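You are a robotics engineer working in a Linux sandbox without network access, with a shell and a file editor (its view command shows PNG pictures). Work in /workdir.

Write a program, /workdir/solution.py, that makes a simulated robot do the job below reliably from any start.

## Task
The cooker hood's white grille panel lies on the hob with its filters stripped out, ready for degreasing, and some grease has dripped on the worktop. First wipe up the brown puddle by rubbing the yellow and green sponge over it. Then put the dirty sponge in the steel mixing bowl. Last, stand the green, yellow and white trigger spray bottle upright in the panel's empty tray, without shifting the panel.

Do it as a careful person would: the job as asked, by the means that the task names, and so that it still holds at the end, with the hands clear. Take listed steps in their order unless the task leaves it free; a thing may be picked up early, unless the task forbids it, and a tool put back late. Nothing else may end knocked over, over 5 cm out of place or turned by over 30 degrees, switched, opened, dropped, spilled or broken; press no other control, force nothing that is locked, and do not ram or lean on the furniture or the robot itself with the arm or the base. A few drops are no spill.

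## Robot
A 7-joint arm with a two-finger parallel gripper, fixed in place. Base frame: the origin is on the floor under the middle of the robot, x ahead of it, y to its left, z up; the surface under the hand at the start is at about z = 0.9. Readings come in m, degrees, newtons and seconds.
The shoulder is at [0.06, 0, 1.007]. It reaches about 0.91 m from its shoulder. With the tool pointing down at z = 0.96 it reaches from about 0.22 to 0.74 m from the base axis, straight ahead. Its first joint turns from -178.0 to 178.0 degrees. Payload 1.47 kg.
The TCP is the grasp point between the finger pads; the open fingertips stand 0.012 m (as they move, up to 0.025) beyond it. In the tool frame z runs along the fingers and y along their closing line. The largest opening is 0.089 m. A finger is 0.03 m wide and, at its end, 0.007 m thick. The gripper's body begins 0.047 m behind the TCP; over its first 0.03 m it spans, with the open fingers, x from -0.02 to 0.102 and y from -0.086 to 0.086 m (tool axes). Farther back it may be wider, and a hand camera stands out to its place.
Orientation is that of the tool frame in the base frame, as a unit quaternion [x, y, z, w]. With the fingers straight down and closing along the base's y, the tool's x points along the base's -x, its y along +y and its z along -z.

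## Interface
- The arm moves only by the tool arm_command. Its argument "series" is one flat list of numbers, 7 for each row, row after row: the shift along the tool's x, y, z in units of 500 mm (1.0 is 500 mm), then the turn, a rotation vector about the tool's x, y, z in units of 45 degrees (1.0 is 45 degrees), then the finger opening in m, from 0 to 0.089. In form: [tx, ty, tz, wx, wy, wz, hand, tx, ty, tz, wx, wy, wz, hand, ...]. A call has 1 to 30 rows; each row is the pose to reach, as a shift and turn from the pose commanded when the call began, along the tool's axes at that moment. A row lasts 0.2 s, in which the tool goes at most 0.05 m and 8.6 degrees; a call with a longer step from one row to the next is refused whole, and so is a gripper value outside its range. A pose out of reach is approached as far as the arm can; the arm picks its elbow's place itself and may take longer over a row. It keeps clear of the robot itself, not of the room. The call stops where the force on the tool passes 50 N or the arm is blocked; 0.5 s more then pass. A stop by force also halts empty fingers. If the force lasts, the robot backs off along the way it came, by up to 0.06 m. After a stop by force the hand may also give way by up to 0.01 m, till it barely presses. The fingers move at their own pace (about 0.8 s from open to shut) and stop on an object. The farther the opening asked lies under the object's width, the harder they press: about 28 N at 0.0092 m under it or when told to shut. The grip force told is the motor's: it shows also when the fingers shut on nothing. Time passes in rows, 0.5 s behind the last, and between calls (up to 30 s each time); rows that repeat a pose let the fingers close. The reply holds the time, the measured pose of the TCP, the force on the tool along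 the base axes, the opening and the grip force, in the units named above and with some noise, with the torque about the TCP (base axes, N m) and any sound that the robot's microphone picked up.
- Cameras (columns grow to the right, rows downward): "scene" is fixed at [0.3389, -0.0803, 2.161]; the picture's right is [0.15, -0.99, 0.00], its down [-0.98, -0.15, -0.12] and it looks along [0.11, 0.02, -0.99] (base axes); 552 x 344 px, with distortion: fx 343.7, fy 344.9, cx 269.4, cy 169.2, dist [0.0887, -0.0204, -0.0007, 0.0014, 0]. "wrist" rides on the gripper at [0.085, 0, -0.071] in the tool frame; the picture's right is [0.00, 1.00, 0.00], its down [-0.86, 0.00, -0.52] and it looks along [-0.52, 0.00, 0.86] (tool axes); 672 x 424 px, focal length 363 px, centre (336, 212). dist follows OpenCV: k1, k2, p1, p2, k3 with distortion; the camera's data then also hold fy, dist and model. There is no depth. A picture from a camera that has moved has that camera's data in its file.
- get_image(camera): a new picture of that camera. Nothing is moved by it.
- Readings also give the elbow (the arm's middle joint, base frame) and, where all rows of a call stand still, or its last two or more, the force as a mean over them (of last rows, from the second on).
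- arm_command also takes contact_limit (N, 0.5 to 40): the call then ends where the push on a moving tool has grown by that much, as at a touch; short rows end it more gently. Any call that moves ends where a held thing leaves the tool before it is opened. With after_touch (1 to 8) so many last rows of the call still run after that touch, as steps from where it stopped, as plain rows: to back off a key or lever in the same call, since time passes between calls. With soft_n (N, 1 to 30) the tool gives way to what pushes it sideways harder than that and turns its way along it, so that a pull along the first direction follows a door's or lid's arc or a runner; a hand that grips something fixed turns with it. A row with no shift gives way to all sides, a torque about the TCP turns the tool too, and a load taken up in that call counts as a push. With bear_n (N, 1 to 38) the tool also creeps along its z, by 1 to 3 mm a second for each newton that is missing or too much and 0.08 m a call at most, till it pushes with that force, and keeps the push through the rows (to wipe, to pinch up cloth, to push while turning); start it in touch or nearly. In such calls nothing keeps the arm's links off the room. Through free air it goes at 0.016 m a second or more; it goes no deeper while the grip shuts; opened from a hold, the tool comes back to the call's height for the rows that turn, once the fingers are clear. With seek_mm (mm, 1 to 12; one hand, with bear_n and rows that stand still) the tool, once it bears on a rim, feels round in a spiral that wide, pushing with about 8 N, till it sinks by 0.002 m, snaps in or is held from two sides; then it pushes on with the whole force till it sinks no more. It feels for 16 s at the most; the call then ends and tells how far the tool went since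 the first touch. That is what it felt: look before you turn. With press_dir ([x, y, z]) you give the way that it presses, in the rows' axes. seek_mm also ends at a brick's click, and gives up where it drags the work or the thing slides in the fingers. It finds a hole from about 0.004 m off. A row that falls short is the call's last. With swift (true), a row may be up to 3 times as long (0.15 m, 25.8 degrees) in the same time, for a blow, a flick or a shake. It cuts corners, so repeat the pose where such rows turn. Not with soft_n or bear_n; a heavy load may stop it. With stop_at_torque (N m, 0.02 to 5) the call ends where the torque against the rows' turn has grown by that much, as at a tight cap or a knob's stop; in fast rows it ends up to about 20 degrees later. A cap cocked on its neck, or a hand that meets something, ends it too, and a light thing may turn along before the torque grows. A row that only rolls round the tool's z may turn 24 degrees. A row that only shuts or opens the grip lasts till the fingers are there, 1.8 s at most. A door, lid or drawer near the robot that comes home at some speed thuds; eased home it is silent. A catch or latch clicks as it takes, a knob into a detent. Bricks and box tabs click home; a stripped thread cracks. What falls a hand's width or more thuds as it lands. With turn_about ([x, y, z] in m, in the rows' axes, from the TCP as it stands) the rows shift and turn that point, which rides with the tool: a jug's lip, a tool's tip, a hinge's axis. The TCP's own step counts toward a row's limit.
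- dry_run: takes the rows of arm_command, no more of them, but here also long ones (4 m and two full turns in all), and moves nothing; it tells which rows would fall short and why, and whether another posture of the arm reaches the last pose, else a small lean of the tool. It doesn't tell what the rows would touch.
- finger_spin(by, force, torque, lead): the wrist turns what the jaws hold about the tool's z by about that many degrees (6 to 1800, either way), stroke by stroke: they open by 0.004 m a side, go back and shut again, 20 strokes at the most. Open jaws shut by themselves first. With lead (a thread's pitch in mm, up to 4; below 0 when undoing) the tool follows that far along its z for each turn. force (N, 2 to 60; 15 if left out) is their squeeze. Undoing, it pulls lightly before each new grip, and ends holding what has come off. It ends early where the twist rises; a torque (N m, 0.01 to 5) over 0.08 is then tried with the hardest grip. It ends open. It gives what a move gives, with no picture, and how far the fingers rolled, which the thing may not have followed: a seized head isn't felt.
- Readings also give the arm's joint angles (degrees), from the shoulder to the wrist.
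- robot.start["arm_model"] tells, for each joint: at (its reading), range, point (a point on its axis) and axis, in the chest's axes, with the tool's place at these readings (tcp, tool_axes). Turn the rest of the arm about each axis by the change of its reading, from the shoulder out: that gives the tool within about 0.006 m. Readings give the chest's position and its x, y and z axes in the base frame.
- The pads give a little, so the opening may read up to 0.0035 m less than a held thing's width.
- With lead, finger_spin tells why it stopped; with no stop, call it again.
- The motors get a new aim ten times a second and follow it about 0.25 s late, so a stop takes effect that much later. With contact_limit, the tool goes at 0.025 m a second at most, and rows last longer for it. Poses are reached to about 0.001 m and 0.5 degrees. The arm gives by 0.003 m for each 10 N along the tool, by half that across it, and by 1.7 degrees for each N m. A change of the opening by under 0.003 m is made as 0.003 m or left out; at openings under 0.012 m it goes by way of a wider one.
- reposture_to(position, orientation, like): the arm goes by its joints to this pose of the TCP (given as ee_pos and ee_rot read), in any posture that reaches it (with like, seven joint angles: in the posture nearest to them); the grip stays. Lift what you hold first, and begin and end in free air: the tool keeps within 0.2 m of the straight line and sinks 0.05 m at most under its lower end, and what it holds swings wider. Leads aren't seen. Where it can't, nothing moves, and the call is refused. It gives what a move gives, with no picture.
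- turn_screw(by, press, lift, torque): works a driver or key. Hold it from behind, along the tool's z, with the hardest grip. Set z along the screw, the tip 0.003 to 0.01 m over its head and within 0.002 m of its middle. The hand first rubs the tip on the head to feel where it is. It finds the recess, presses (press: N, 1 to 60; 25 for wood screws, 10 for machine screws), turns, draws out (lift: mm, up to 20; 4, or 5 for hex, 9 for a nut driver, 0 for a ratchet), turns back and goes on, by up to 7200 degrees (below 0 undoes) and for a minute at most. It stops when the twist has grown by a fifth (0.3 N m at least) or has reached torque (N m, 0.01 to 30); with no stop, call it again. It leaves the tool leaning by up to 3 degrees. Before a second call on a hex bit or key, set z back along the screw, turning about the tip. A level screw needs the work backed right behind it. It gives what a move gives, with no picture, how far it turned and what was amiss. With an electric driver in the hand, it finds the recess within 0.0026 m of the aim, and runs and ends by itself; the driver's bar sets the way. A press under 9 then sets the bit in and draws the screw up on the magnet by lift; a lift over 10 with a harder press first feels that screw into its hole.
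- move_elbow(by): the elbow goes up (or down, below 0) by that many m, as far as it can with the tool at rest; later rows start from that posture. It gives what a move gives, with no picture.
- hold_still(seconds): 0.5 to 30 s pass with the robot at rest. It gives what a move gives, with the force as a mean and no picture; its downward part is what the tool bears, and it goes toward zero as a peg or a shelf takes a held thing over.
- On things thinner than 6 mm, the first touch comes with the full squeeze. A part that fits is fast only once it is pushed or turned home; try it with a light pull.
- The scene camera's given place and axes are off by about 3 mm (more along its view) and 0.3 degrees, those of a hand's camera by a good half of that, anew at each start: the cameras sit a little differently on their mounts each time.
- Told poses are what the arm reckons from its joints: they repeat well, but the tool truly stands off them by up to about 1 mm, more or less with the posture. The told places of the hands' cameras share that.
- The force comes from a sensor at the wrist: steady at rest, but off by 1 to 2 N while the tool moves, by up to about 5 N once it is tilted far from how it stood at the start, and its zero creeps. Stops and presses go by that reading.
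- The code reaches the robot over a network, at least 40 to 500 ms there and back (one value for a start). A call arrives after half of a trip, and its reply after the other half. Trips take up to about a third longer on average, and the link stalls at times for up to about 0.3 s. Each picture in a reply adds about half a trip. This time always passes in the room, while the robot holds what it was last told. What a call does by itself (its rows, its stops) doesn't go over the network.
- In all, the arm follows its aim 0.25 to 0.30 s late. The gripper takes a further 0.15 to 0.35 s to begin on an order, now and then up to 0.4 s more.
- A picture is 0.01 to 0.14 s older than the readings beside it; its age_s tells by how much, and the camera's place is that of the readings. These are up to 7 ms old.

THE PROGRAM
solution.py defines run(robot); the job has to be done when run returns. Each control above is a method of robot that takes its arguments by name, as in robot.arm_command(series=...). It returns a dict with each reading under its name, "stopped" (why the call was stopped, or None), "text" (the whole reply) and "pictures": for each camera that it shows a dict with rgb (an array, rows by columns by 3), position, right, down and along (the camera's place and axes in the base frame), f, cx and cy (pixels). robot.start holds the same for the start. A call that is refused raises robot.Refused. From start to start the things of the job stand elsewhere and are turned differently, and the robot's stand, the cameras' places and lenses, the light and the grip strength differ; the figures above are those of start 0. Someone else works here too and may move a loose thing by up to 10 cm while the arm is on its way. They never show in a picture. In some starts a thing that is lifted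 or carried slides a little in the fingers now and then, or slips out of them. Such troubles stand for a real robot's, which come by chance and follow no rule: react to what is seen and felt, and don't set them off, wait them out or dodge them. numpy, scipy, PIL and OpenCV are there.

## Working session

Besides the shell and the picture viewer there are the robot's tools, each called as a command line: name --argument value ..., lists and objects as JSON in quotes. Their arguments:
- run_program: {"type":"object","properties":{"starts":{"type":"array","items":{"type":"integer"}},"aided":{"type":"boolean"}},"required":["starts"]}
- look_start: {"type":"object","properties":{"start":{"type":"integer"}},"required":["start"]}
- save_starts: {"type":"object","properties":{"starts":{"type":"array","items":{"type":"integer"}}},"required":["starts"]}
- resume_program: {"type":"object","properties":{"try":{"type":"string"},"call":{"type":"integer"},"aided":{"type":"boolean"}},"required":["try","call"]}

Start 0 reads:
time_s: 0.0
ee_pos: [0.3202, 0.0172, 1.2899]
ee_rot: [0.0, 1.0, 0.0, 0.0]
contact_force: [0.0, 0.0, 0.0]
moment: [0.0, 0.0, 0.0]
gripper_width: 0.0888
gripper_force: 0.0
joint angles: [72.2, -34.1, -30.8, 81.9, -20.9, 126.4, -146.7]
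elbow: [0.047, -0.1291, 1.2752]
chest position: [0.0, 0.0, 1.0072]
chest axes: [[1.0, -0.0002, 0.0], [0.0002, 1.0, 0.0], [0.0, 0.0, 1.0]]
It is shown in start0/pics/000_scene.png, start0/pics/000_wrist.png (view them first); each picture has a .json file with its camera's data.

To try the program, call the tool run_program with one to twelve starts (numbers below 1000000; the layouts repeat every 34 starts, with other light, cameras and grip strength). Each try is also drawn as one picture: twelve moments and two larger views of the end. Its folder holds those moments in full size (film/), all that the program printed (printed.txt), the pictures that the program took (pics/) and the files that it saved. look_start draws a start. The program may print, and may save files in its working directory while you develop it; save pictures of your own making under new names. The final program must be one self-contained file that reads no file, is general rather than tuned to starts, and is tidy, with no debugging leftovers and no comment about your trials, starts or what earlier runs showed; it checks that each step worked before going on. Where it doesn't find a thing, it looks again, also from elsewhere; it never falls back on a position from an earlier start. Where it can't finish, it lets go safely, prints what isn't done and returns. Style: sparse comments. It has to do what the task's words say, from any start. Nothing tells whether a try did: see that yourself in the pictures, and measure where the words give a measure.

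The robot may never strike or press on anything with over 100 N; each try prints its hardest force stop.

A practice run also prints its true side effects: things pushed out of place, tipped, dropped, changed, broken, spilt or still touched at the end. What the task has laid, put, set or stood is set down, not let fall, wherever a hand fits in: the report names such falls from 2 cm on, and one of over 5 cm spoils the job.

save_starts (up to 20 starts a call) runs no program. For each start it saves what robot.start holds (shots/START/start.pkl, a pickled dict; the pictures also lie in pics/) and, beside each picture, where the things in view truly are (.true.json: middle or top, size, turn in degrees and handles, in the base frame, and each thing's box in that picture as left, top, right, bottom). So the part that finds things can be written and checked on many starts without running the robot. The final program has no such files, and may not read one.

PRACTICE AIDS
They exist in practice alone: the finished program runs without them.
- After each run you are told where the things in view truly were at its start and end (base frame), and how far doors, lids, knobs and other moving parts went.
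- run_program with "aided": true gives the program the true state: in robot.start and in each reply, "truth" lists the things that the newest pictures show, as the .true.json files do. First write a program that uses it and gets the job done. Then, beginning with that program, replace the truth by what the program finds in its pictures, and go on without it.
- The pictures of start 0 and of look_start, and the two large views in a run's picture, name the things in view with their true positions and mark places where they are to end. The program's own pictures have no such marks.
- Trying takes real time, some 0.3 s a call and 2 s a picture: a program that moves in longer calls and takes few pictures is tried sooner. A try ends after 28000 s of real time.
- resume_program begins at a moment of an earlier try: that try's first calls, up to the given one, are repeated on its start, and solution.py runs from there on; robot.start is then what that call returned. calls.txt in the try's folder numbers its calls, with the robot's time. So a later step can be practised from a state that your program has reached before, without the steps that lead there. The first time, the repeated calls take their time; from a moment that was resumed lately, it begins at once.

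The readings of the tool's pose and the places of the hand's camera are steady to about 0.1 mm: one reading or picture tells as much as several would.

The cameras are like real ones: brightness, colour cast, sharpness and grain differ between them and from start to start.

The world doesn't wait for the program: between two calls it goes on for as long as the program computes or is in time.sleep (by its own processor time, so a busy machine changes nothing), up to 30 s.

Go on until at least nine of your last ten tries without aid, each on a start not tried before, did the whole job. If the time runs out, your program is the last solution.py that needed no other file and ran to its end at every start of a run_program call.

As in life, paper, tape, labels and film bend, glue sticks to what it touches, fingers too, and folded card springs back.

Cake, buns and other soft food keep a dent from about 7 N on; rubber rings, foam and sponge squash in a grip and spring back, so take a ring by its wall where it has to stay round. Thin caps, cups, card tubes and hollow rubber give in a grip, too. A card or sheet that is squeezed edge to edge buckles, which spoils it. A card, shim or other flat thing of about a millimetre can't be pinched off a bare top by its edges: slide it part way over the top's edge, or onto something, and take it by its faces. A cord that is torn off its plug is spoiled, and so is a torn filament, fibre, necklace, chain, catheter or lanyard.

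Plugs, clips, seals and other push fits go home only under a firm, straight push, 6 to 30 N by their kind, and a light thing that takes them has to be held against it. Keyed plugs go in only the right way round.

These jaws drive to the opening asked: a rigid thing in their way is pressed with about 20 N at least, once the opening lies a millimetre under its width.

```bash
cd /workdir; ls -laR . | head -50; cat start0/pics/*.json; nproc; free -g; python3 -c "import cv2, scipy, numpy; print(cv2.__version__, scipy.__version__, numpy.__version__)"; pip list 2>/dev/null
```

```text
.:
total 16
drwxr-xr-x  4 agent agent 4096 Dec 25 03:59 .
drwxr-xr-x 22 root  root  4096 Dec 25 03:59 ..
drwxr-xr-x  2 agent agent 4096 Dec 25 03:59 pics
drwxr-xr-x  3 agent agent 4096 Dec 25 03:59 start0

./pics:
total 8
drwxr-xr-x 2 agent agent 4096 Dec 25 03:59 .
drwxr-xr-x 4 agent agent 4096 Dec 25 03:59 ..

./start0:
total 12
drwxr-xr-x 3 agent agent 4096 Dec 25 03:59 .
drwxr-xr-x 4 agent agent 4096 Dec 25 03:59 ..
drwxr-xr-x 2 agent agent 4096 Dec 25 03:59 pics

./start0/pics:
total 700
drwxr-xr-x 2 agent agent   4096 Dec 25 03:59 .
drwxr-xr-x 3 agent agent   4096 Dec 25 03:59 ..
-rw-r--r-- 1 agent agent    277 Jan  1  1970 000_scene.json
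-rw-r--r-- 1 agent agent 276244 Jan  1  1970 000_scene.png
-rw-r--r-- 1 agent agent    197 Jan  1  1970 000_wrist.json
-rw-r--r-- 1 agent agent 419108 Jan  1  1970 000_wrist.png
{"position": [0.3389, -0.0803, 2.161], "right": [0.1467, -0.9892, 0.0], "down": [-0.9826, -0.1457, -0.1154], "along": [0.1142, 0.0169, -0.9933], "f": 343.7, "cx": 269.4, "cy": 169.2, "fy": 344.9, "dist": [0.0887, -0.0204, -0.0007, 0.0014, 0], "model": "radial", "age_s": 0.125}{"position": [0.2352, 0.0172, 1.3601], "right": [0.0002, 1.0, -0.0002], "down": [0.8551, -0.0001, 0.5184], "along": [0.5184, -0.0003, -0.8551], "f": 362.7, "cx": 336.0, "cy": 212.0, "age_s": 0.102}2
               total        used        free      shared  buff/cache   available
Mem:               3           0           3           0           0           3
Swap:              0           0           0
4.12.0 1.16.1 2.3.5
```

View /workdir/start0/pics/000_scene.png

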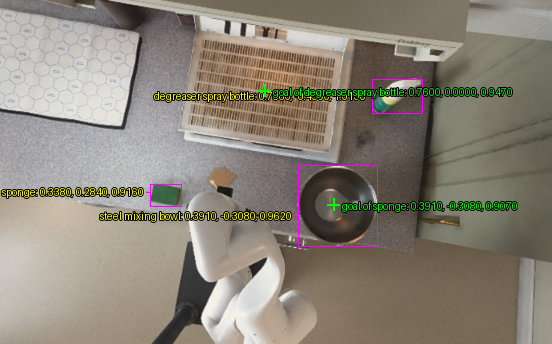

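View /workdir/start0/pics/000_wrist.png

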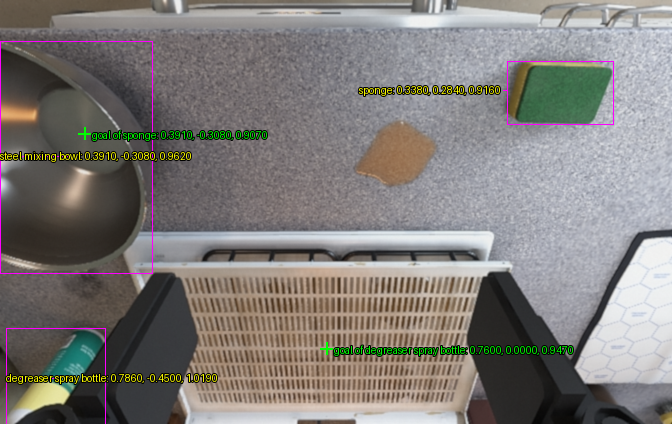

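save_starts --starts '[0,1,2,3,4,5,6,7,8,9,10,11,12,13,14,15,16,17,18,19]'

```text
shots/0: start.pkl, pics/000_scene.true.json, pics/000_wrist.true.json
shots/1: start.pkl, pics/000_scene.true.json, pics/000_wrist.true.json
shots/2: start.pkl, pics/000_scene.true.json, pics/000_wrist.true.json
shots/3: start.pkl, pics/000_scene.true.json, pics/000_wrist.true.json
shots/4: start.pkl, pics/000_scene.true.json, pics/000_wrist.true.json
shots/5: start.pkl, pics/000_scene.true.json, pics/000_wrist.true.json
shots/6: start.pkl, pics/000_scene.true.json, pics/000_wrist.true.json
shots/7: start.pkl, pics/000_scene.true.json, pics/000_wrist.true.json
shots/8: start.pkl, pics/000_scene.true.json, pics/000_wrist.true.json
shots/9: start.pkl, pics/000_scene.true.json, pics/000_wrist.true.json
shots/10: start.pkl, pics/000_scene.true.json, pics/000_wrist.true.json
shots/11: start.pkl, pics/000_scene.true.json, pics/000_wrist.true.json
shots/12: start.pkl, pics/000_scene.true.json, pics/000_wrist.true.json
shots/13: start.pkl, pics/000_scene.true.json, pics/000_wrist.true.json
shots/14: start.pkl, pics/000_scene.true.json, pics/000_wrist.true.json
shots/15: start.pkl, pics/000_scene.true.json, pics/000_wrist.true.json
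shots/16: start.pkl, pics/000_scene.true.json, pics/000_wrist.true.json
shots/17: start.pkl, pics/000_scene.true.json, pics/000_wrist.true.json
shots/18: start.pkl, pics/000_scene.true.json, pics/000_wrist.true.json
shots/19: start.pkl, pics/000_scene.true.json, pics/000_wrist.true.json
```

```bash
cd /workdir; ls -R shots/0; cat shots/0/pics/*.true.json; python3 -c "
import pickle
d=pickle.load(open('shots/0/start.pkl','rb'))
for k,v in d.items():
    if k=='pictures':
        for c,p in v.items(): print(c,{a:(b if a!='rgb' else b.shape) for a,b in p.items()})
    else: print(k,repr(v))
"
```

```text
shots/0:
pics
start.pkl

shots/0/pics:
000_scene.json
000_scene.png
000_scene.true.json
000_wrist.json
000_wrist.png
000_wrist.true.json
{"time_s": 0.0, "things": [{"name": "sponge", "centre": [0.338, 0.284, 0.916], "corners": [[0.369, 0.328, 0.917], [0.309, 0.33, 0.903], [0.307, 0.24, 0.903], [0.367, 0.238, 0.903]], "top_z": 0.932, "box": [150, 184, 181, 206]}, {"name": "steel mixing bowl", "centre": [0.391, -0.308, 0.962], "size": [0.26, 0.256, 0.125], "yaw": -108.0, "tilt": 0, "foot_top_z": [0.9, 1.025], "box": [298, 165, 377, 246]}, {"name": "degreaser spray bottle", "centre": [0.786, -0.45, 1.019], "size": [0.076, 0.057, 0.239], "yaw": 101.0, "tilt": 0, "foot_top_z": [0.9, 1.139], "box": [372, 79, 422, 113]}, {"name": "grille panel tray", "top": [0.76, 0.0, 0.947], "size": [0.536, 0.372], "yaw": -90.0}]}{"time_s": 0.0, "things": [{"name": "sponge", "centre": [0.338, 0.284, 0.916], "corners": [[0.369, 0.328, 0.917], [0.309, 0.33, 0.903], [0.307, 0.24, 0.903], [0.367, 0.238, 0.903]], "top_z": 0.932, "box": [507, 61, 613, 124]}, {"name": "steel mixing bowl", "centre": [0.391, -0.308, 0.962], "size": [0.26, 0.256, 0.125], "yaw": -108.0, "tilt": 0, "foot_top_z": [0.9, 1.025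], "box": [0, 41, 152, 273]}, {"name": "degreaser spray bottle", "centre": [0.786, -0.45, 1.019], "size": [0.076, 0.057, 0.239], "yaw": 101.0, "tilt": 0, "foot_top_z": [0.9, 1.139], "box": [6, 328, 105, 424]}, {"name": "grille panel tray", "top": [0.76, 0.0, 0.947], "size": [0.536, 0.372], "yaw": -90.0}]}stopped None
text 'time_s: 0.0\nee_pos: [0.3202, 0.0172, 1.2899]\nee_rot: [0.0, 1.0, 0.0, 0.0]\ncontact_force: [0.0, 0.0, 0.0]\nmoment: [0.0, 0.0, 0.0]\ngripper_width: 0.0888\ngripper_force: 0.0\njoint angles: [72.2, -34.1, -30.8, 81.9, -20.9, 126.4, -146.7]\nelbow: [0.047, -0.1291, 1.2752]\nchest position: [0.0, 0.0, 1.0072]\nchest axes: [[1.0, -0.0002, 0.0], [0.0002, 1.0, 0.0], [0.0, 0.0, 1.0]]'
time_s 0.0
ee_pos [0.3202, 0.0172, 1.2899]
ee_rot [0.0, 1.0, 0.0, 0.0]
contact_force [0.0, 0.0, 0.0]
moment [0.0, 0.0, 0.0]
gripper_width 0.0888
gripper_force 0.0
joint angles [72.2, -34.1, -30.8, 81.9, -20.9, 126.4, -146.7]
elbow [0.047, -0.1291, 1.2752]
chest position [0.0, 0.0, 1.0072]
chest axes [[1.0, -0.0002, 0.0], [0.0002, 1.0, 0.0], [0.0, 0.0, 1.0]]
scene {'position': array([ 0.3389, -0.0803,  2.161 ]), 'right': array([ 0.1467, -0.9892,  0.    ]), 'down': array([-0.9826, -0.1457, -0.1154]), 'along': array([ 0.1142,  0.0169, -0.9933]), 'f': 343.7, 'cx': 269.4, 'cy': 169.2, 'fy': 344.9, 'dist': array([ 0.0887, -0.0204, -0.0007,  0.0014,  0.    ]), 'model': 'radial', 'age_s': 0.125, 'rgb': (344, 552, 3)}
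wrist {'position': array([0.2352, 0.0172, 1.3601]), 'right': array([ 2.e-04,  1.e+00, -2.e-04]), 'down': array([ 8.551e-01, -1.000e-04,  5.184e-01]), 'along': array([ 5.184e-01, -3.000e-04, -8.551e-01]), 'f': 362.7, 'cx': 336.0, 'cy': 212.0, 'age_s': 0.102, 'rgb': (424, 672, 3)}
arm_model {'at': [72.23, -34.06, -30.76, 81.88, -20.86, 126.39, -146.72], 'range': [[-175.0, 175.0], [-116.0, 118.0], [-175.0, 175.0], [-3.0, 181.0], [-175.0, 175.0], [-95.0, 178.0], [-175.0, 175.0]], 'point': [[0.06, 0.0, 0.0], [0.06, 0.0, 0.0], [0.0099, -0.1563, 0.2427], [0.0469, -0.1289, 0.268], [0.2566, -0.0244, 0.5296], [0.2566, -0.0244, 0.5296], [0.3202, 0.0173, 0.4326]], 'axis': [[0.0, 0.0, 1.0], [-0.9523, 0.3051, 0.0], [-0.1709, -0.5334, 0.8284], [-0.6891, 0.6657, 0.2865], [0.6731, 0.4413, 0.5935], [-0.5483, 0.8363, -0.0001], [0.0002, 0.0, -1.0]], 'slides': [False, False, False, False, False, False, False], 'tcp': [0.3202, 0.0173, 0.2828], 'tool_axes': [[-1.0, 0.0006, -0.0002], [0.0006, 1.0, 0.0], [0.0002, 0.0, -1.0]]}
```

save_starts --starts '[20,21,22,23,24,25,26,27,28,29,30,31,32,33,34,35,36,37,38,39]'

```text
shots/20: start.pkl, pics/000_scene.true.json, pics/000_wrist.true.json
shots/21: start.pkl, pics/000_scene.true.json, pics/000_wrist.true.json
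shots/22: start.pkl, pics/000_scene.true.json, pics/000_wrist.true.json
shots/23: start.pkl, pics/000_scene.true.json, pics/000_wrist.true.json
shots/24: start.pkl, pics/000_scene.true.json, pics/000_wrist.true.json
shots/25: start.pkl, pics/000_scene.true.json, pics/000_wrist.true.json
shots/26: start.pkl, pics/000_scene.true.json, pics/000_wrist.true.json
shots/27: start.pkl, pics/000_scene.true.json, pics/000_wrist.true.json
shots/28: start.pkl, pics/000_scene.true.json, pics/000_wrist.true.json
shots/29: start.pkl, pics/000_scene.true.json, pics/000_wrist.true.json
shots/30: start.pkl, pics/000_scene.true.json, pics/000_wrist.true.json
shots/31: start.pkl, pics/000_scene.true.json, pics/000_wrist.true.json
shots/32: start.pkl, pics/000_scene.true.json, pics/000_wrist.true.json
shots/33: start.pkl, pics/000_scene.true.json, pics/000_wrist.true.json
shots/34: start.pkl, pics/000_scene.true.json, pics/000_wrist.true.json
shots/35: start.pkl, pics/000_scene.true.json, pics/000_wrist.true.json
shots/36: start.pkl, pics/000_scene.true.json, pics/000_wrist.true.json
shots/37: start.pkl, pics/000_scene.true.json, pics/000_wrist.true.json
shots/38: start.pkl, pics/000_scene.true.json, pics/000_wrist.true.json
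shots/39: start.pkl, pics/000_scene.true.json, pics/000_wrist.true.json
```

```bash
cd /workdir; cat > mont.py <<'E'
import sys,pickle,numpy as np,cv2
def mont(ims,cols):
    h=max(i.shape[0] for i in ims);w=max(i.shape[1] for i in ims)
    rows=(len(ims)+cols-1)//cols
    M=np.zeros((rows*h,cols*w,3),np.uint8)
    for k,i in enumerate(ims):
        M[k//cols*h:k//cols*h+i.shape[0],k%cols*w:k%cols*w+i.shape[1]]=i
    return M
if __name__=='__main__':
    cam=sys.argv[1];a,b=int(sys.argv[2]),int(sys.argv[3])
    ims=[]
    for s in range(a,b):
        d=pickle.load(open(f'shots/{s}/start.pkl','rb'))
        i=d['pictures'][cam]['rgb'][:,:,::-1].copy()
        cv2.putText(i,str(s),(5,20),0,0.7,(0,0,255),2);ims.append(i)
    cv2.imwrite('/tmp/m.png',mont(ims,3))
E
python3 mont.py scene 0 12; python3 - <<'E'
import json,pickle
for s in range(20):
    t=json.load(open(f'/workdir/shots/{s}/pics/000_scene.true.json'))['things']
    d=pickle.load(open(f'/workdir/shots/{s}/start.pkl','rb'))
    print(s,d['ee_pos'],d['chest position'],d['pictures']['scene']['position'],d['pictures']['scene']['f'],d['pictures']['wrist']['f'])
    print('   ',[(x['name'][:6],x.get('centre',x.get('top')),x.get('yaw'),x.get('size')) for x in t])
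E
```

```text
0 [0.3202, 0.0172, 1.2899] [0.0, 0.0, 1.0072] [ 0.3389 -0.0803  2.161 ] 343.7 362.7
    [('sponge', [0.338, 0.284, 0.916], None, None), ('steel ', [0.391, -0.308, 0.962], -108.0, [0.26, 0.256, 0.125]), ('degrea', [0.786, -0.45, 1.019], 101.0, [0.076, 0.057, 0.239]), ('grille', [0.76, 0.0, 0.947], -90.0, [0.536, 0.372])]
1 [0.351, -0.1409, 1.2162] [0.0001, 0.0001, 1.0071] [ 0.4171 -0.3901  2.0087] 390.8 362.7
    [('sponge', [0.537, 0.207, 0.916], None, None), ('steel ', [0.452, -0.161, 0.962], 5.0, [0.26, 0.256, 0.125]), ('degrea', [0.74, -0.476, 1.019], 93.0, [0.076, 0.057, 0.239]), ('grille', [0.81, 0.0, 0.947], -90.0, [0.536, 0.372]), ('oven t', [0.297, -0.198, 0.806], None, None), ('front ', [0.665, -0.262, 0.92], None, None)]
2 [0.3149, -0.0602, 1.2906] [-0.0002, -0.0001, 1.007] [0.2363 0.195  2.1241] 387.7 362.7
    [('sponge', [0.495, 0.661, 0.916], None, None), ('steel ', [0.46, 0.07, 0.962], -90.0, [0.26, 0.256, 0.125]), ('degrea', [0.749, -0.302, 1.019], -78.0, [0.076, 0.057, 0.239]), ('grille', [0.81, 0.25, 0.947], -90.0, [0.536, 0.372])]
3 [0.2507, -0.3037, 1.216] [0.0, 0.0001, 1.0068] [ 0.3631 -0.1072  2.1403] 326.8 362.7
    [('sponge', [0.801, 0.244, 0.916], None, None), ('steel ', [0.383, -0.194, 0.962], -143.0, [0.26, 0.256, 0.125]), ('degrea', [0.503, -0.625, 1.019], -89.0, [0.076, 0.057, 0.239]), ('grille', [0.82, -0.254, 0.947], -135.0, [0.536, 0.372]), ('spray ', [0.502, -0.601, 1.105], None, None), ('front ', [0.533, -0.337, 0.92], None, None), ('kitche', [0.325, -0.674, 0.988], None, None)]
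4 [0.381, 0.0806, 1.2643] [-0.0001, 0.0001, 1.007] [ 0.3828 -0.4019  2.1069] 305.6 362.7
    [('sponge', [0.493, 0.358, 0.916], None, None), ('steel ', [0.419, -0.245, 0.962], 176.0, [0.26, 0.256, 0.125]), ('degrea', [0.651, -0.544, 1.019], -103.0, [0.076, 0.057, 0.239]), ('grille', [0.81, 0.0, 0.947], -90.0, [0.536, 0.372])]
5 [0.3621, -0.1484, 1.2661] [0.0, 0.0001, 1.007] [ 0.2466 -0.2464  2.1695] 374.8 362.7
    [('sponge', [0.363, 0.389, 0.916], None, None), ('steel ', [0.452, -0.278, 0.962], 173.0, [0.26, 0.256, 0.125]), ('degrea', [0.599, -0.486, 1.019], 103.0, [0.076, 0.057, 0.239]), ('grille', [0.81, 0.0, 0.947], -90.0, [0.536, 0.372])]
6 [0.2864, -0.1427, 1.2805] [-0.0, -0.0001, 1.0072] [ 0.3878 -0.0839  2.0584] 260.9 362.7
    [('sponge', [0.455, 0.23, 0.916], None, None), ('steel ', [0.405, -0.231, 0.962], -92.0, [0.26, 0.256, 0.125]), ('degrea', [0.821, -0.392, 1.019], -144.0, [0.076, 0.057, 0.239]), ('grille', [0.76, 0.0, 0.947], -90.0, [0.536, 0.372])]
7 [0.3182, 0.0381, 1.2891] [-0.0, -0.0001, 1.0071] [ 0.3754 -0.1764  2.0463] 402.7 362.7
    [('sponge', [0.567, 0.092, 0.917], None, None), ('steel ', [0.437, -0.157, 0.962], 98.0, [0.26, 0.256, 0.125]), ('degrea', [0.67, -0.554, 1.019], -152.0, [0.076, 0.057, 0.239]), ('grille', [0.81, 0.0, 0.947], -90.0, [0.536, 0.372])]
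8 [0.2803, -0.261, 1.2569] [0.0, -0.0001, 1.0072] [0.3292 0.1599 2.1743] 260.9 362.7
    [('sponge', [0.332, 0.402, 0.916], None, None), ('steel ', [0.389, -0.321, 0.962], 0.0, [0.26, 0.256, 0.125]), ('degrea', [0.602, -0.423, 1.019], 139.0, [0.076, 0.057, 0.239]), ('grille', [0.76, 0.0, 0.947], -90.0, [0.536, 0.372])]
9 [0.4029, 0.2032, 1.2692] [0.0001, 0.0001, 1.007] [ 0.4348 -0.3424  2.1033] 437.2 362.7
    [('sponge', [0.39, 0.278, 0.916], None, None), ('steel ', [0.432, -0.27, 0.962], -172.0, [0.26, 0.256, 0.125]), ('degrea', [0.804, -0.407, 1.019], 99.0, [0.076, 0.057, 0.239]), ('grille', [0.81, 0.0, 0.947], -90.0, [0.536, 0.372])]
10 [0.365, -0.142, 1.2381] [-0.0001, -0.0, 1.0071] [0.4888 0.007  2.1691] 286.5 362.7
    [('sponge', [0.499, 0.362, 0.916], None, None), ('steel ', [0.419, -0.202, 0.962], 92.0, [0.26, 0.256, 0.125]), ('degrea', [0.673, -0.545, 1.019], 61.0, [0.076, 0.057, 0.239]), ('grille', [0.81, -0.05, 0.947], -90.0, [0.536, 0.372]), ('oven t', [0.297, -0.248, 0.806], None, None)]
11 [0.3194, 0.0239, 1.2789] [-0.0001, 0.0001, 1.0069] [0.3766 0.0022 2.0527] 275.4 362.7
    [('sponge', [0.44, 0.221, 0.916], None, None), ('steel ', [0.388, -0.217, 0.962], -85.0, [0.26, 0.256, 0.125]), ('degrea', [0.761, -0.38, 1.019], -161.0, [0.076, 0.057, 0.239]), ('grille', [0.76, 0.0, 0.947], -90.0, [0.536, 0.372])]
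12 [0.3198, -0.0194, 1.2676] [0.0001, 0.0001, 1.0069] [0.3523 0.2846 2.1547] 285.8 362.7
    [('sponge', [0.53, 0.683, 0.916], None, None), ('steel ', [0.44, 0.078, 0.962], 162.0, [0.26, 0.256, 0.125]), ('degrea', [0.825, -0.317, 1.019], 89.0, [0.076, 0.057, 0.239]), ('grille', [0.81, 0.25, 0.947], -90.0, [0.536, 0.372])]
13 [0.3584, 0.2721, 1.2162] [0.0001, 0.0001, 1.0071] [ 0.3083 -0.1289  2.1134] 354.0 362.7
    [('sponge', [0.47, 0.304, 0.916], None, None), ('steel ', [0.41, -0.18, 0.962], -90.0, [0.26, 0.256, 0.125]), ('degrea', [0.713, -0.527, 1.019], 45.0, [0.076, 0.057, 0.239]), ('grille', [0.76, 0.0, 0.947], -90.0, [0.536, 0.372]), ('oven m', [0.247, 0.142, 0.806], None, None)]
14 [0.3603, 0.0812, 1.2629] [-0.0, 0.0001, 1.0069] [0.4196 0.0924 2.2177] 249.2 362.7
    [('sponge', [0.325, 0.302, 0.916], None, None), ('steel ', [0.381, -0.278, 0.962], 5.0, [0.26, 0.256, 0.125]), ('degrea', [0.619, -0.581, 1.019], -56.0, [0.076, 0.057, 0.239]), ('grille', [0.76, -0.05, 0.947], -90.0, [0.536, 0.372])]
15 [0.317, 0.045, 1.304] [0.0002, -0.0, 1.0072] [ 0.2745 -0.3992  2.0968] 307.9 362.7
    [('sponge', [0.492, 0.346, 0.916], None, None), ('steel ', [0.405, -0.21, 0.962], -86.0, [0.26, 0.256, 0.125]), ('degrea', [0.532, -0.575, 1.019], 155.0, [0.076, 0.057, 0.239]), ('grille', [0.76, 0.0, 0.947], -90.0, [0.536, 0.372])]
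16 [0.3603, 0.2567, 1.2394] [0.0001, -0.0002, 1.0069] [0.3765 0.1758 2.0939] 254.4 362.7
    [('sponge', [0.47, 0.455, 0.916], None, None), ('steel ', [0.449, -0.053, 0.962], -180.0, [0.26, 0.256, 0.125]), ('degrea', [0.652, -0.356, 1.019], 133.0, [0.076, 0.057, 0.239]), ('grille', [0.81, 0.05, 0.947], -90.0, [0.536, 0.372]), ('oven m', [0.297, 0.192, 0.806], None, None)]
17 [0.2999, -0.1131, 1.2816] [0.0001, 0.0, 1.007] [ 0.3698 -0.1413  2.1408] 371.5 362.7
    [('sponge', [0.531, 0.294, 0.916], None, None), ('steel ', [0.46, -0.23, 0.962], -90.0, [0.26, 0.256, 0.125]), ('degrea', [0.637, -0.579, 1.019], -137.0, [0.076, 0.057, 0.239]), ('grille', [0.81, -0.05, 0.947], -90.0, [0.536, 0.372])]
18 [0.2196, -0.2334, 1.2828] [0.0002, -0.0, 1.0071] [0.2804 0.0487 2.1657] 237.3 362.7
    [('sponge', [0.319, 0.229, 0.916], None, None), ('steel ', [0.401, -0.155, 0.962], 3.0, [0.26, 0.256, 0.125]), ('degrea', [0.615, -0.571, 1.019], -158.0, [0.076, 0.057, 0.239]), ('grille', [0.76, -0.05, 0.947], -90.0, [0.536, 0.372])]
19 [0.2606, -0.2841, 1.2439] [-0.0, -0.0001, 1.0071] [ 0.1653 -0.0409  2.0297] 312.6 362.7
    [('sponge', [0.474, 0.374, 0.916], None, None), ('steel ', [0.392, -0.255, 0.962], -105.0, [0.26, 0.256, 0.125]), ('degrea', [0.779, -0.361, 1.019], -71.0, [0.076, 0.057, 0.239]), ('grille', [0.76, 0.0, 0.947], -90.0, [0.536, 0.372]), ('oven t', [0.247, -0.198, 0.806], None, None)]
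```

View /tmp/m.png

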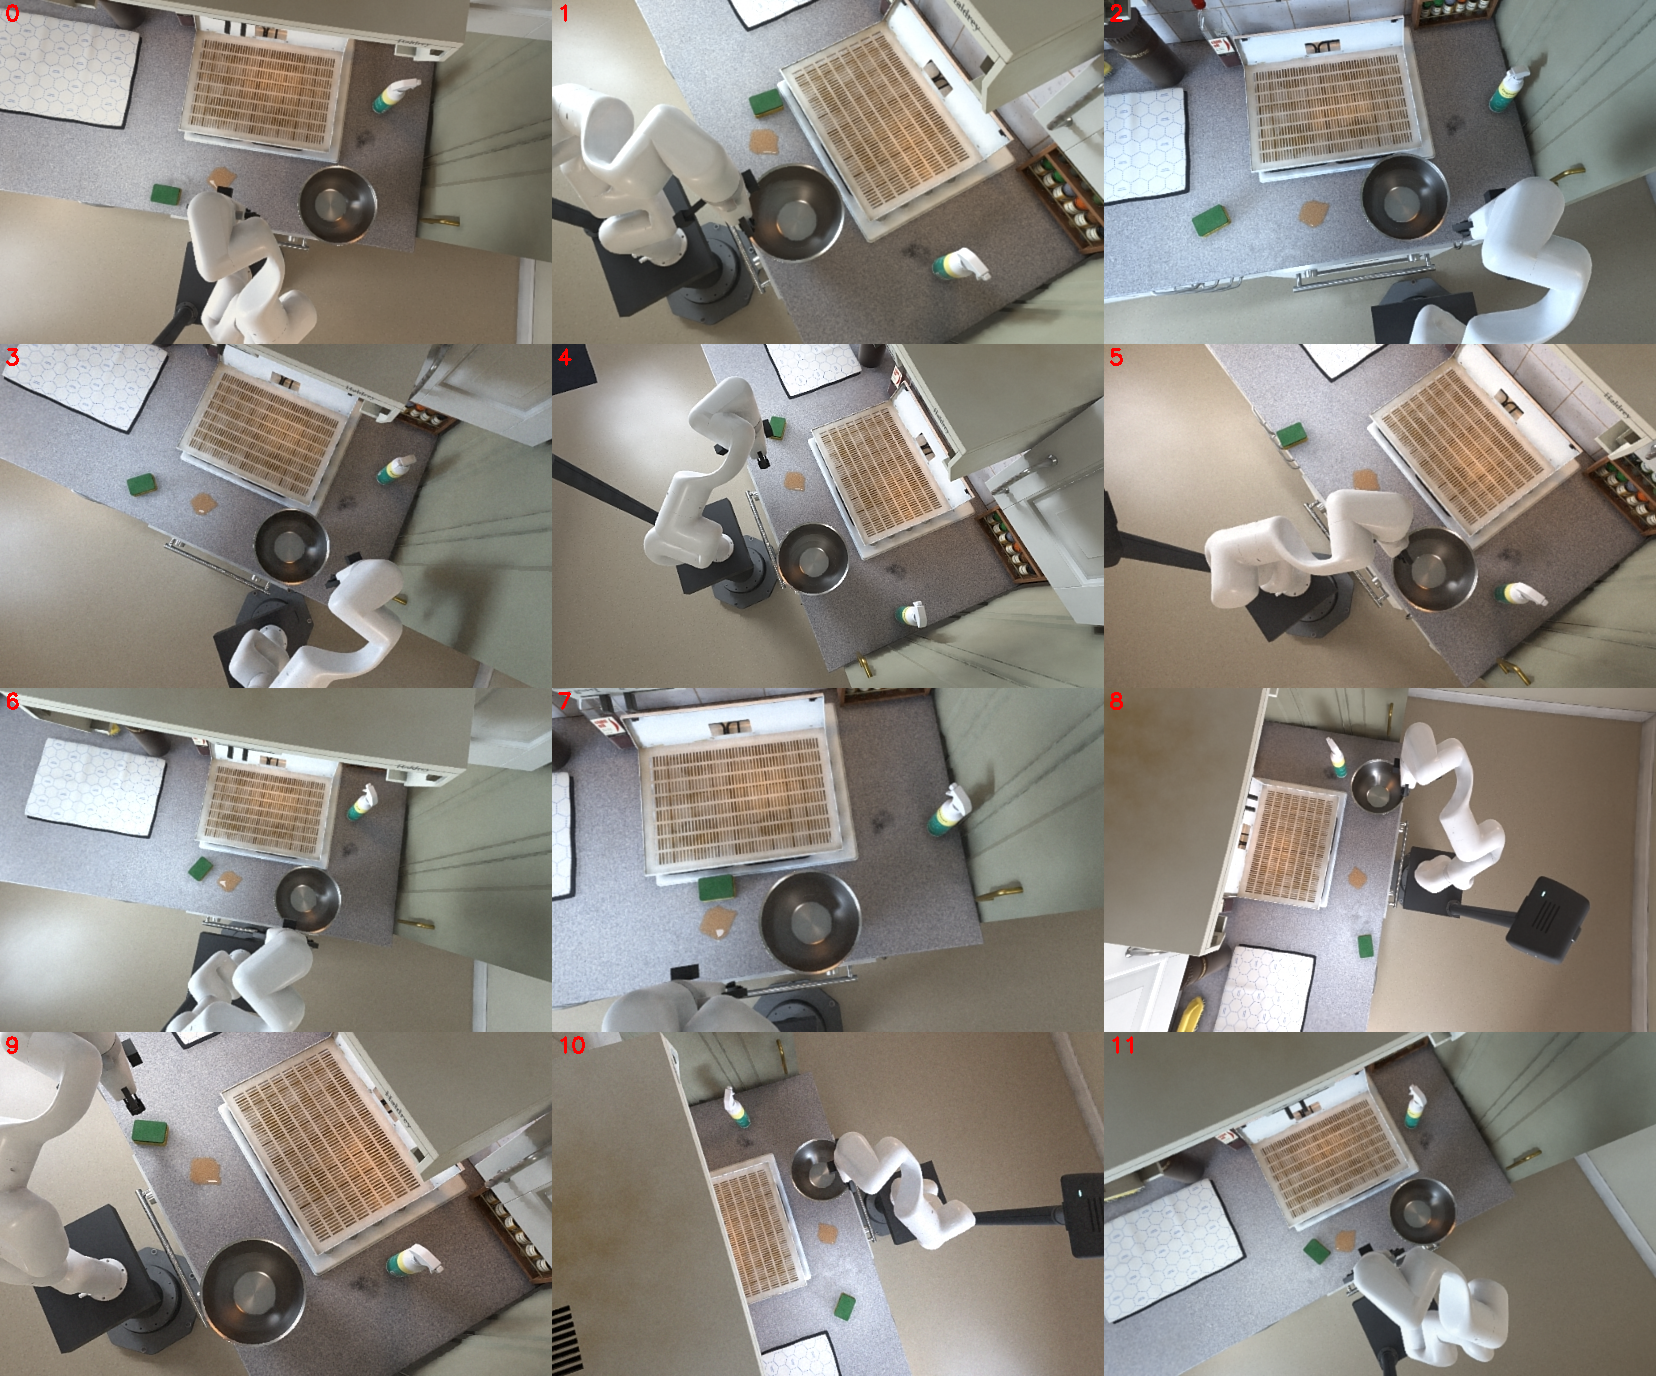

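```bash
cd /workdir; python3 mont.py scene 12 24; cp /tmp/m.png /tmp/m1.png; python3 mont.py scene 24 36; cp /tmp/m.png /tmp/m2.png; python3 - <<'E'
import json,pickle
for s in range(20,40):
    t=json.load(open(f'/workdir/shots/{s}/pics/000_scene.true.json'))['things']
    d=pickle.load(open(f'/workdir/shots/{s}/start.pkl','rb'))
    print(s,d['ee_pos'],d['ee_rot'],d['joint angles'])
    print('   ',[(x['name'][:6],x.get('centre',x.get('top')),x.get('yaw')) for x in t])
E
```

```text
20 [0.3202, 0.0116, 1.2721] [0.001, 1.0, 0.0, 0.001] [93.3, -46.1, -32.1, 85.6, -30.7, 131.3, -131.5]
    [('sponge', [0.52, 0.369, 0.916], None), ('steel ', [0.376, -0.214, 0.962], 83.0), ('degrea', [0.769, -0.417, 1.019], -39.0), ('grille', [0.76, 0.05, 0.947], -90.0)]
21 [0.2977, 0.1187, 1.3269] [0.001, 1.0, 0.0, 0.0] [62.6, -18.7, -21.1, 68.6, -8.5, 128.6, -142.8]
    [('sponge', [0.456, 0.398, 0.916], None), ('steel ', [0.443, -0.169, 0.962], 165.0), ('degrea', [0.705, -0.384, 1.019], -165.0), ('grille', [0.81, 0.05, 0.947], -90.0)]
22 [0.3208, 0.0059, 1.3125] [0.003, 1.0, 0.0, 0.001] [94.7, -38.1, -34.5, 71.8, -30.7, 136.7, -136.8]
    [('sponge', [0.442, 0.257, 0.916], None), ('steel ', [0.382, -0.327, 0.962], -86.0), ('degrea', [0.596, -0.333, 1.019], -19.0), ('grille', [0.76, 0.05, 0.947], -90.0), ('fan sp', [0.621, 0.05, 1.627], None), ('hood l', [0.621, 0.076, 1.627], None)]
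23 [0.2427, 0.2085, 1.276] [0.001, 1.0, 0.0, 0.0] [49.1, -23.3, -0.2, 86.1, -0.1, 117.2, -131.0]
    [('sponge', [0.422, 0.445, 0.916], None), ('steel ', [0.383, -0.197, 0.962], 170.0), ('degrea', [0.596, -0.532, 1.019], 176.0), ('grille', [0.76, 0.05, 0.947], -90.0)]
24 [0.2948, -0.126, 1.275] [0.0, 1.0, 0.0, 0.0] [-38.9, -25.4, 5.9, 87.6, 2.9, 117.7, 147.8]
    [('sponge', [0.51, 0.377, 0.916], None), ('steel ', [0.377, -0.282, 0.962], -173.0), ('degrea', [0.584, -0.473, 1.019], 83.0), ('grille', [0.76, 0.0, 0.947], -90.0)]
25 [0.3885, 0.0499, 1.265] [0.0, 1.0, 0.001, 0.001] [89.9, -31.1, -45.1, 79.9, -25.1, 120.4, -144.2]
    [('sponge', [0.783, 0.079, 0.916], None), ('steel ', [0.309, -0.216, 0.962], -43.0), ('degrea', [0.437, -0.669, 1.019], 126.0), ('grille', [0.82, -0.254, 0.947], -135.0)]
26 [0.3328, -0.1297, 1.2632] [-0.001, 1.0, 0.001, 0.0] [-97.2, -33.1, 37.2, 85.1, 22.6, 120.4, 126.9]
    [('sponge', [0.352, 0.189, 0.916], None), ('steel ', [0.44, -0.292, 0.962], -5.0), ('degrea', [0.672, -0.381, 1.019], 137.0), ('grille', [0.81, 0.0, 0.947], -90.0)]
27 [0.3259, -0.2169, 1.2575] [0.0, 1.0, 0.0, 0.0] [-33.0, -14.3, -4.6, 82.2, -1.2, 112.0, 142.1]
    [('sponge', [0.434, 0.315, 0.916], None), ('steel ', [0.402, -0.378, 0.962], 169.0), ('degrea', [0.759, -0.419, 1.019], 19.0), ('grille', [0.76, 0.0, 0.947], -90.0), ('front ', [0.615, -0.262, 0.92], None)]
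28 [0.2998, 0.252, 1.2972] [0.0, 1.0, 0.0, 0.001] [46.1, -7.3, 0.3, 67.0, 0.0, 120.2, -133.6]
    [('sponge', [0.48, 0.345, 0.916], None), ('steel ', [0.392, -0.189, 0.962], -79.0), ('degrea', [0.687, -0.39, 1.019], 76.0), ('grille', [0.76, 0.0, 0.947], -90.0)]
29 [0.2688, -0.1743, 1.2961] [-0.001, 1.0, 0.0, 0.0] [-35.2, -21.2, -2.7, 80.0, -1.1, 121.2, 141.6]
    [('sponge', [0.704, 0.038, 0.916], None), ('steel ', [0.247, -0.395, 0.962], -45.0), ('degrea', [0.29, -0.823, 1.019], -61.0), ('grille', [0.679, -0.467, 0.947], -135.0)]
30 [0.2391, 0.2128, 1.3067] [0.0, 1.0, -0.001, -0.001] [48.4, -18.3, 1.0, 75.2, 0.4, 123.2, -130.5]
    [('sponge', [0.405, 0.415, 0.916], None), ('steel ', [0.385, -0.143, 0.962], -10.0), ('degrea', [0.755, -0.385, 1.019], 170.0), ('grille', [0.76, 0.0, 0.947], -90.0)]
31 [0.307, 0.0898, 1.3098] [-0.001, 1.0, -0.001, -0.001] [72.1, -25.4, -27.1, 75.4, -14.1, 126.8, -141.3]
    [('sponge', [0.782, 0.238, 0.916], None), ('steel ', [0.39, -0.234, 0.962], 144.0), ('degrea', [0.463, -0.752, 1.019], -117.0), ('grille', [0.75, -0.396, 0.947], -135.0)]
32 [0.3203, 0.0072, 1.3017] [0.001, 1.0, 0.0, 0.0] [66.7, -30.8, -30.5, 78.1, -19.1, 127.5, -152.0]
    [('sponge', [0.375, 0.325, 0.916], None), ('steel ', [0.41, -0.13, 0.962], -90.0), ('degrea', [0.612, -0.328, 1.019], 72.0), ('grille', [0.76, 0.05, 0.947], -90.0), ('fan sp', [0.621, 0.05, 1.627], None), ('hood l', [0.621, 0.076, 1.627], None)]
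33 [0.2321, -0.294, 1.2643] [0.0, 1.0, 0.0, 0.0] [-58.3, -13.8, -1.0, 80.5, -0.3, 113.4, 120.6]
    [('sponge', [0.506, 0.277, 0.916], None), ('steel ', [0.433, -0.419, 0.962], 163.0), ('degrea', [0.771, -0.407, 1.019], 77.0), ('grille', [0.81, -0.05, 0.947], -90.0)]
34 [0.3884, 0.0482, 1.2539] [0.001, 1.0, 0.0, 0.001] [99.2, -38.7, -44.7, 82.4, -31.6, 122.8, -136.9]
    [('sponge', [0.338, 0.284, 0.916], None), ('steel ', [0.391, -0.308, 0.962], -108.0), ('degrea', [0.786, -0.45, 1.019], 101.0), ('grille', [0.76, 0.0, 0.947], -90.0), ('hood l', [0.621, 0.026, 1.627], None), ('fan sp', [0.621, 0.0, 1.627], None)]
35 [0.2943, 0.126, 1.3106] [0.001, 1.0, 0.0, 0.0] [65.1, -22.1, -20.6, 75.1, -9.3, 125.3, -139.4]
    [('sponge', [0.537, 0.207, 0.916], None), ('steel ', [0.452, -0.161, 0.962], 5.0), ('degrea', [0.74, -0.476, 1.019], 93.0), ('grille', [0.81, 0.0, 0.947], -90.0)]
36 [0.3186, 0.0292, 1.2855] [0.0, 1.0, -0.002, -0.001] [81.7, -37.1, -31.8, 82.7, -23.8, 127.7, -139.7]
    [('sponge', [0.495, 0.661, 0.916], None), ('steel ', [0.46, 0.07, 0.962], -90.0), ('degrea', [0.749, -0.302, 1.019], -78.0), ('grille', [0.81, 0.25, 0.947], -90.0)]
37 [0.1848, -0.2616, 1.2647] [0.001, 1.0, 0.002, 0.001] [-64.3, -22.6, -0.3, 87.8, 0.1, 114.9, 115.6]
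    [('sponge', [0.801, 0.244, 0.916], None), ('steel ', [0.383, -0.194, 0.962], -143.0), ('degrea', [0.503, -0.625, 1.019], -89.0), ('grille', [0.82, -0.254, 0.947], -135.0)]
38 [0.3422, -0.2802, 1.216] [0.0, 1.0, 0.0, 0.0] [-26.0, -9.0, -16.0, 84.6, -2.5, 104.1, 137.6]
    [('sponge', [0.493, 0.358, 0.916], None), ('steel ', [0.419, -0.245, 0.962], 176.0), ('degrea', [0.651, -0.544, 1.019], -103.0), ('grille', [0.81, 0.0, 0.947], -90.0), ('oven t', [0.297, -0.198, 0.806], None), ('front ', [0.665, -0.262, 0.92], None)]
39 [0.3182, 0.2283, 1.2484] [0.002, 1.0, 0.001, 0.0] [41.8, -15.1, -0.3, 84.8, 0.0, 110.3, -138.3]
    [('sponge', [0.363, 0.389, 0.916], None), ('steel ', [0.452, -0.278, 0.962], 173.0), ('degrea', [0.599, -0.486, 1.019], 103.0), ('grille', [0.81, 0.0, 0.947], -90.0)]
```

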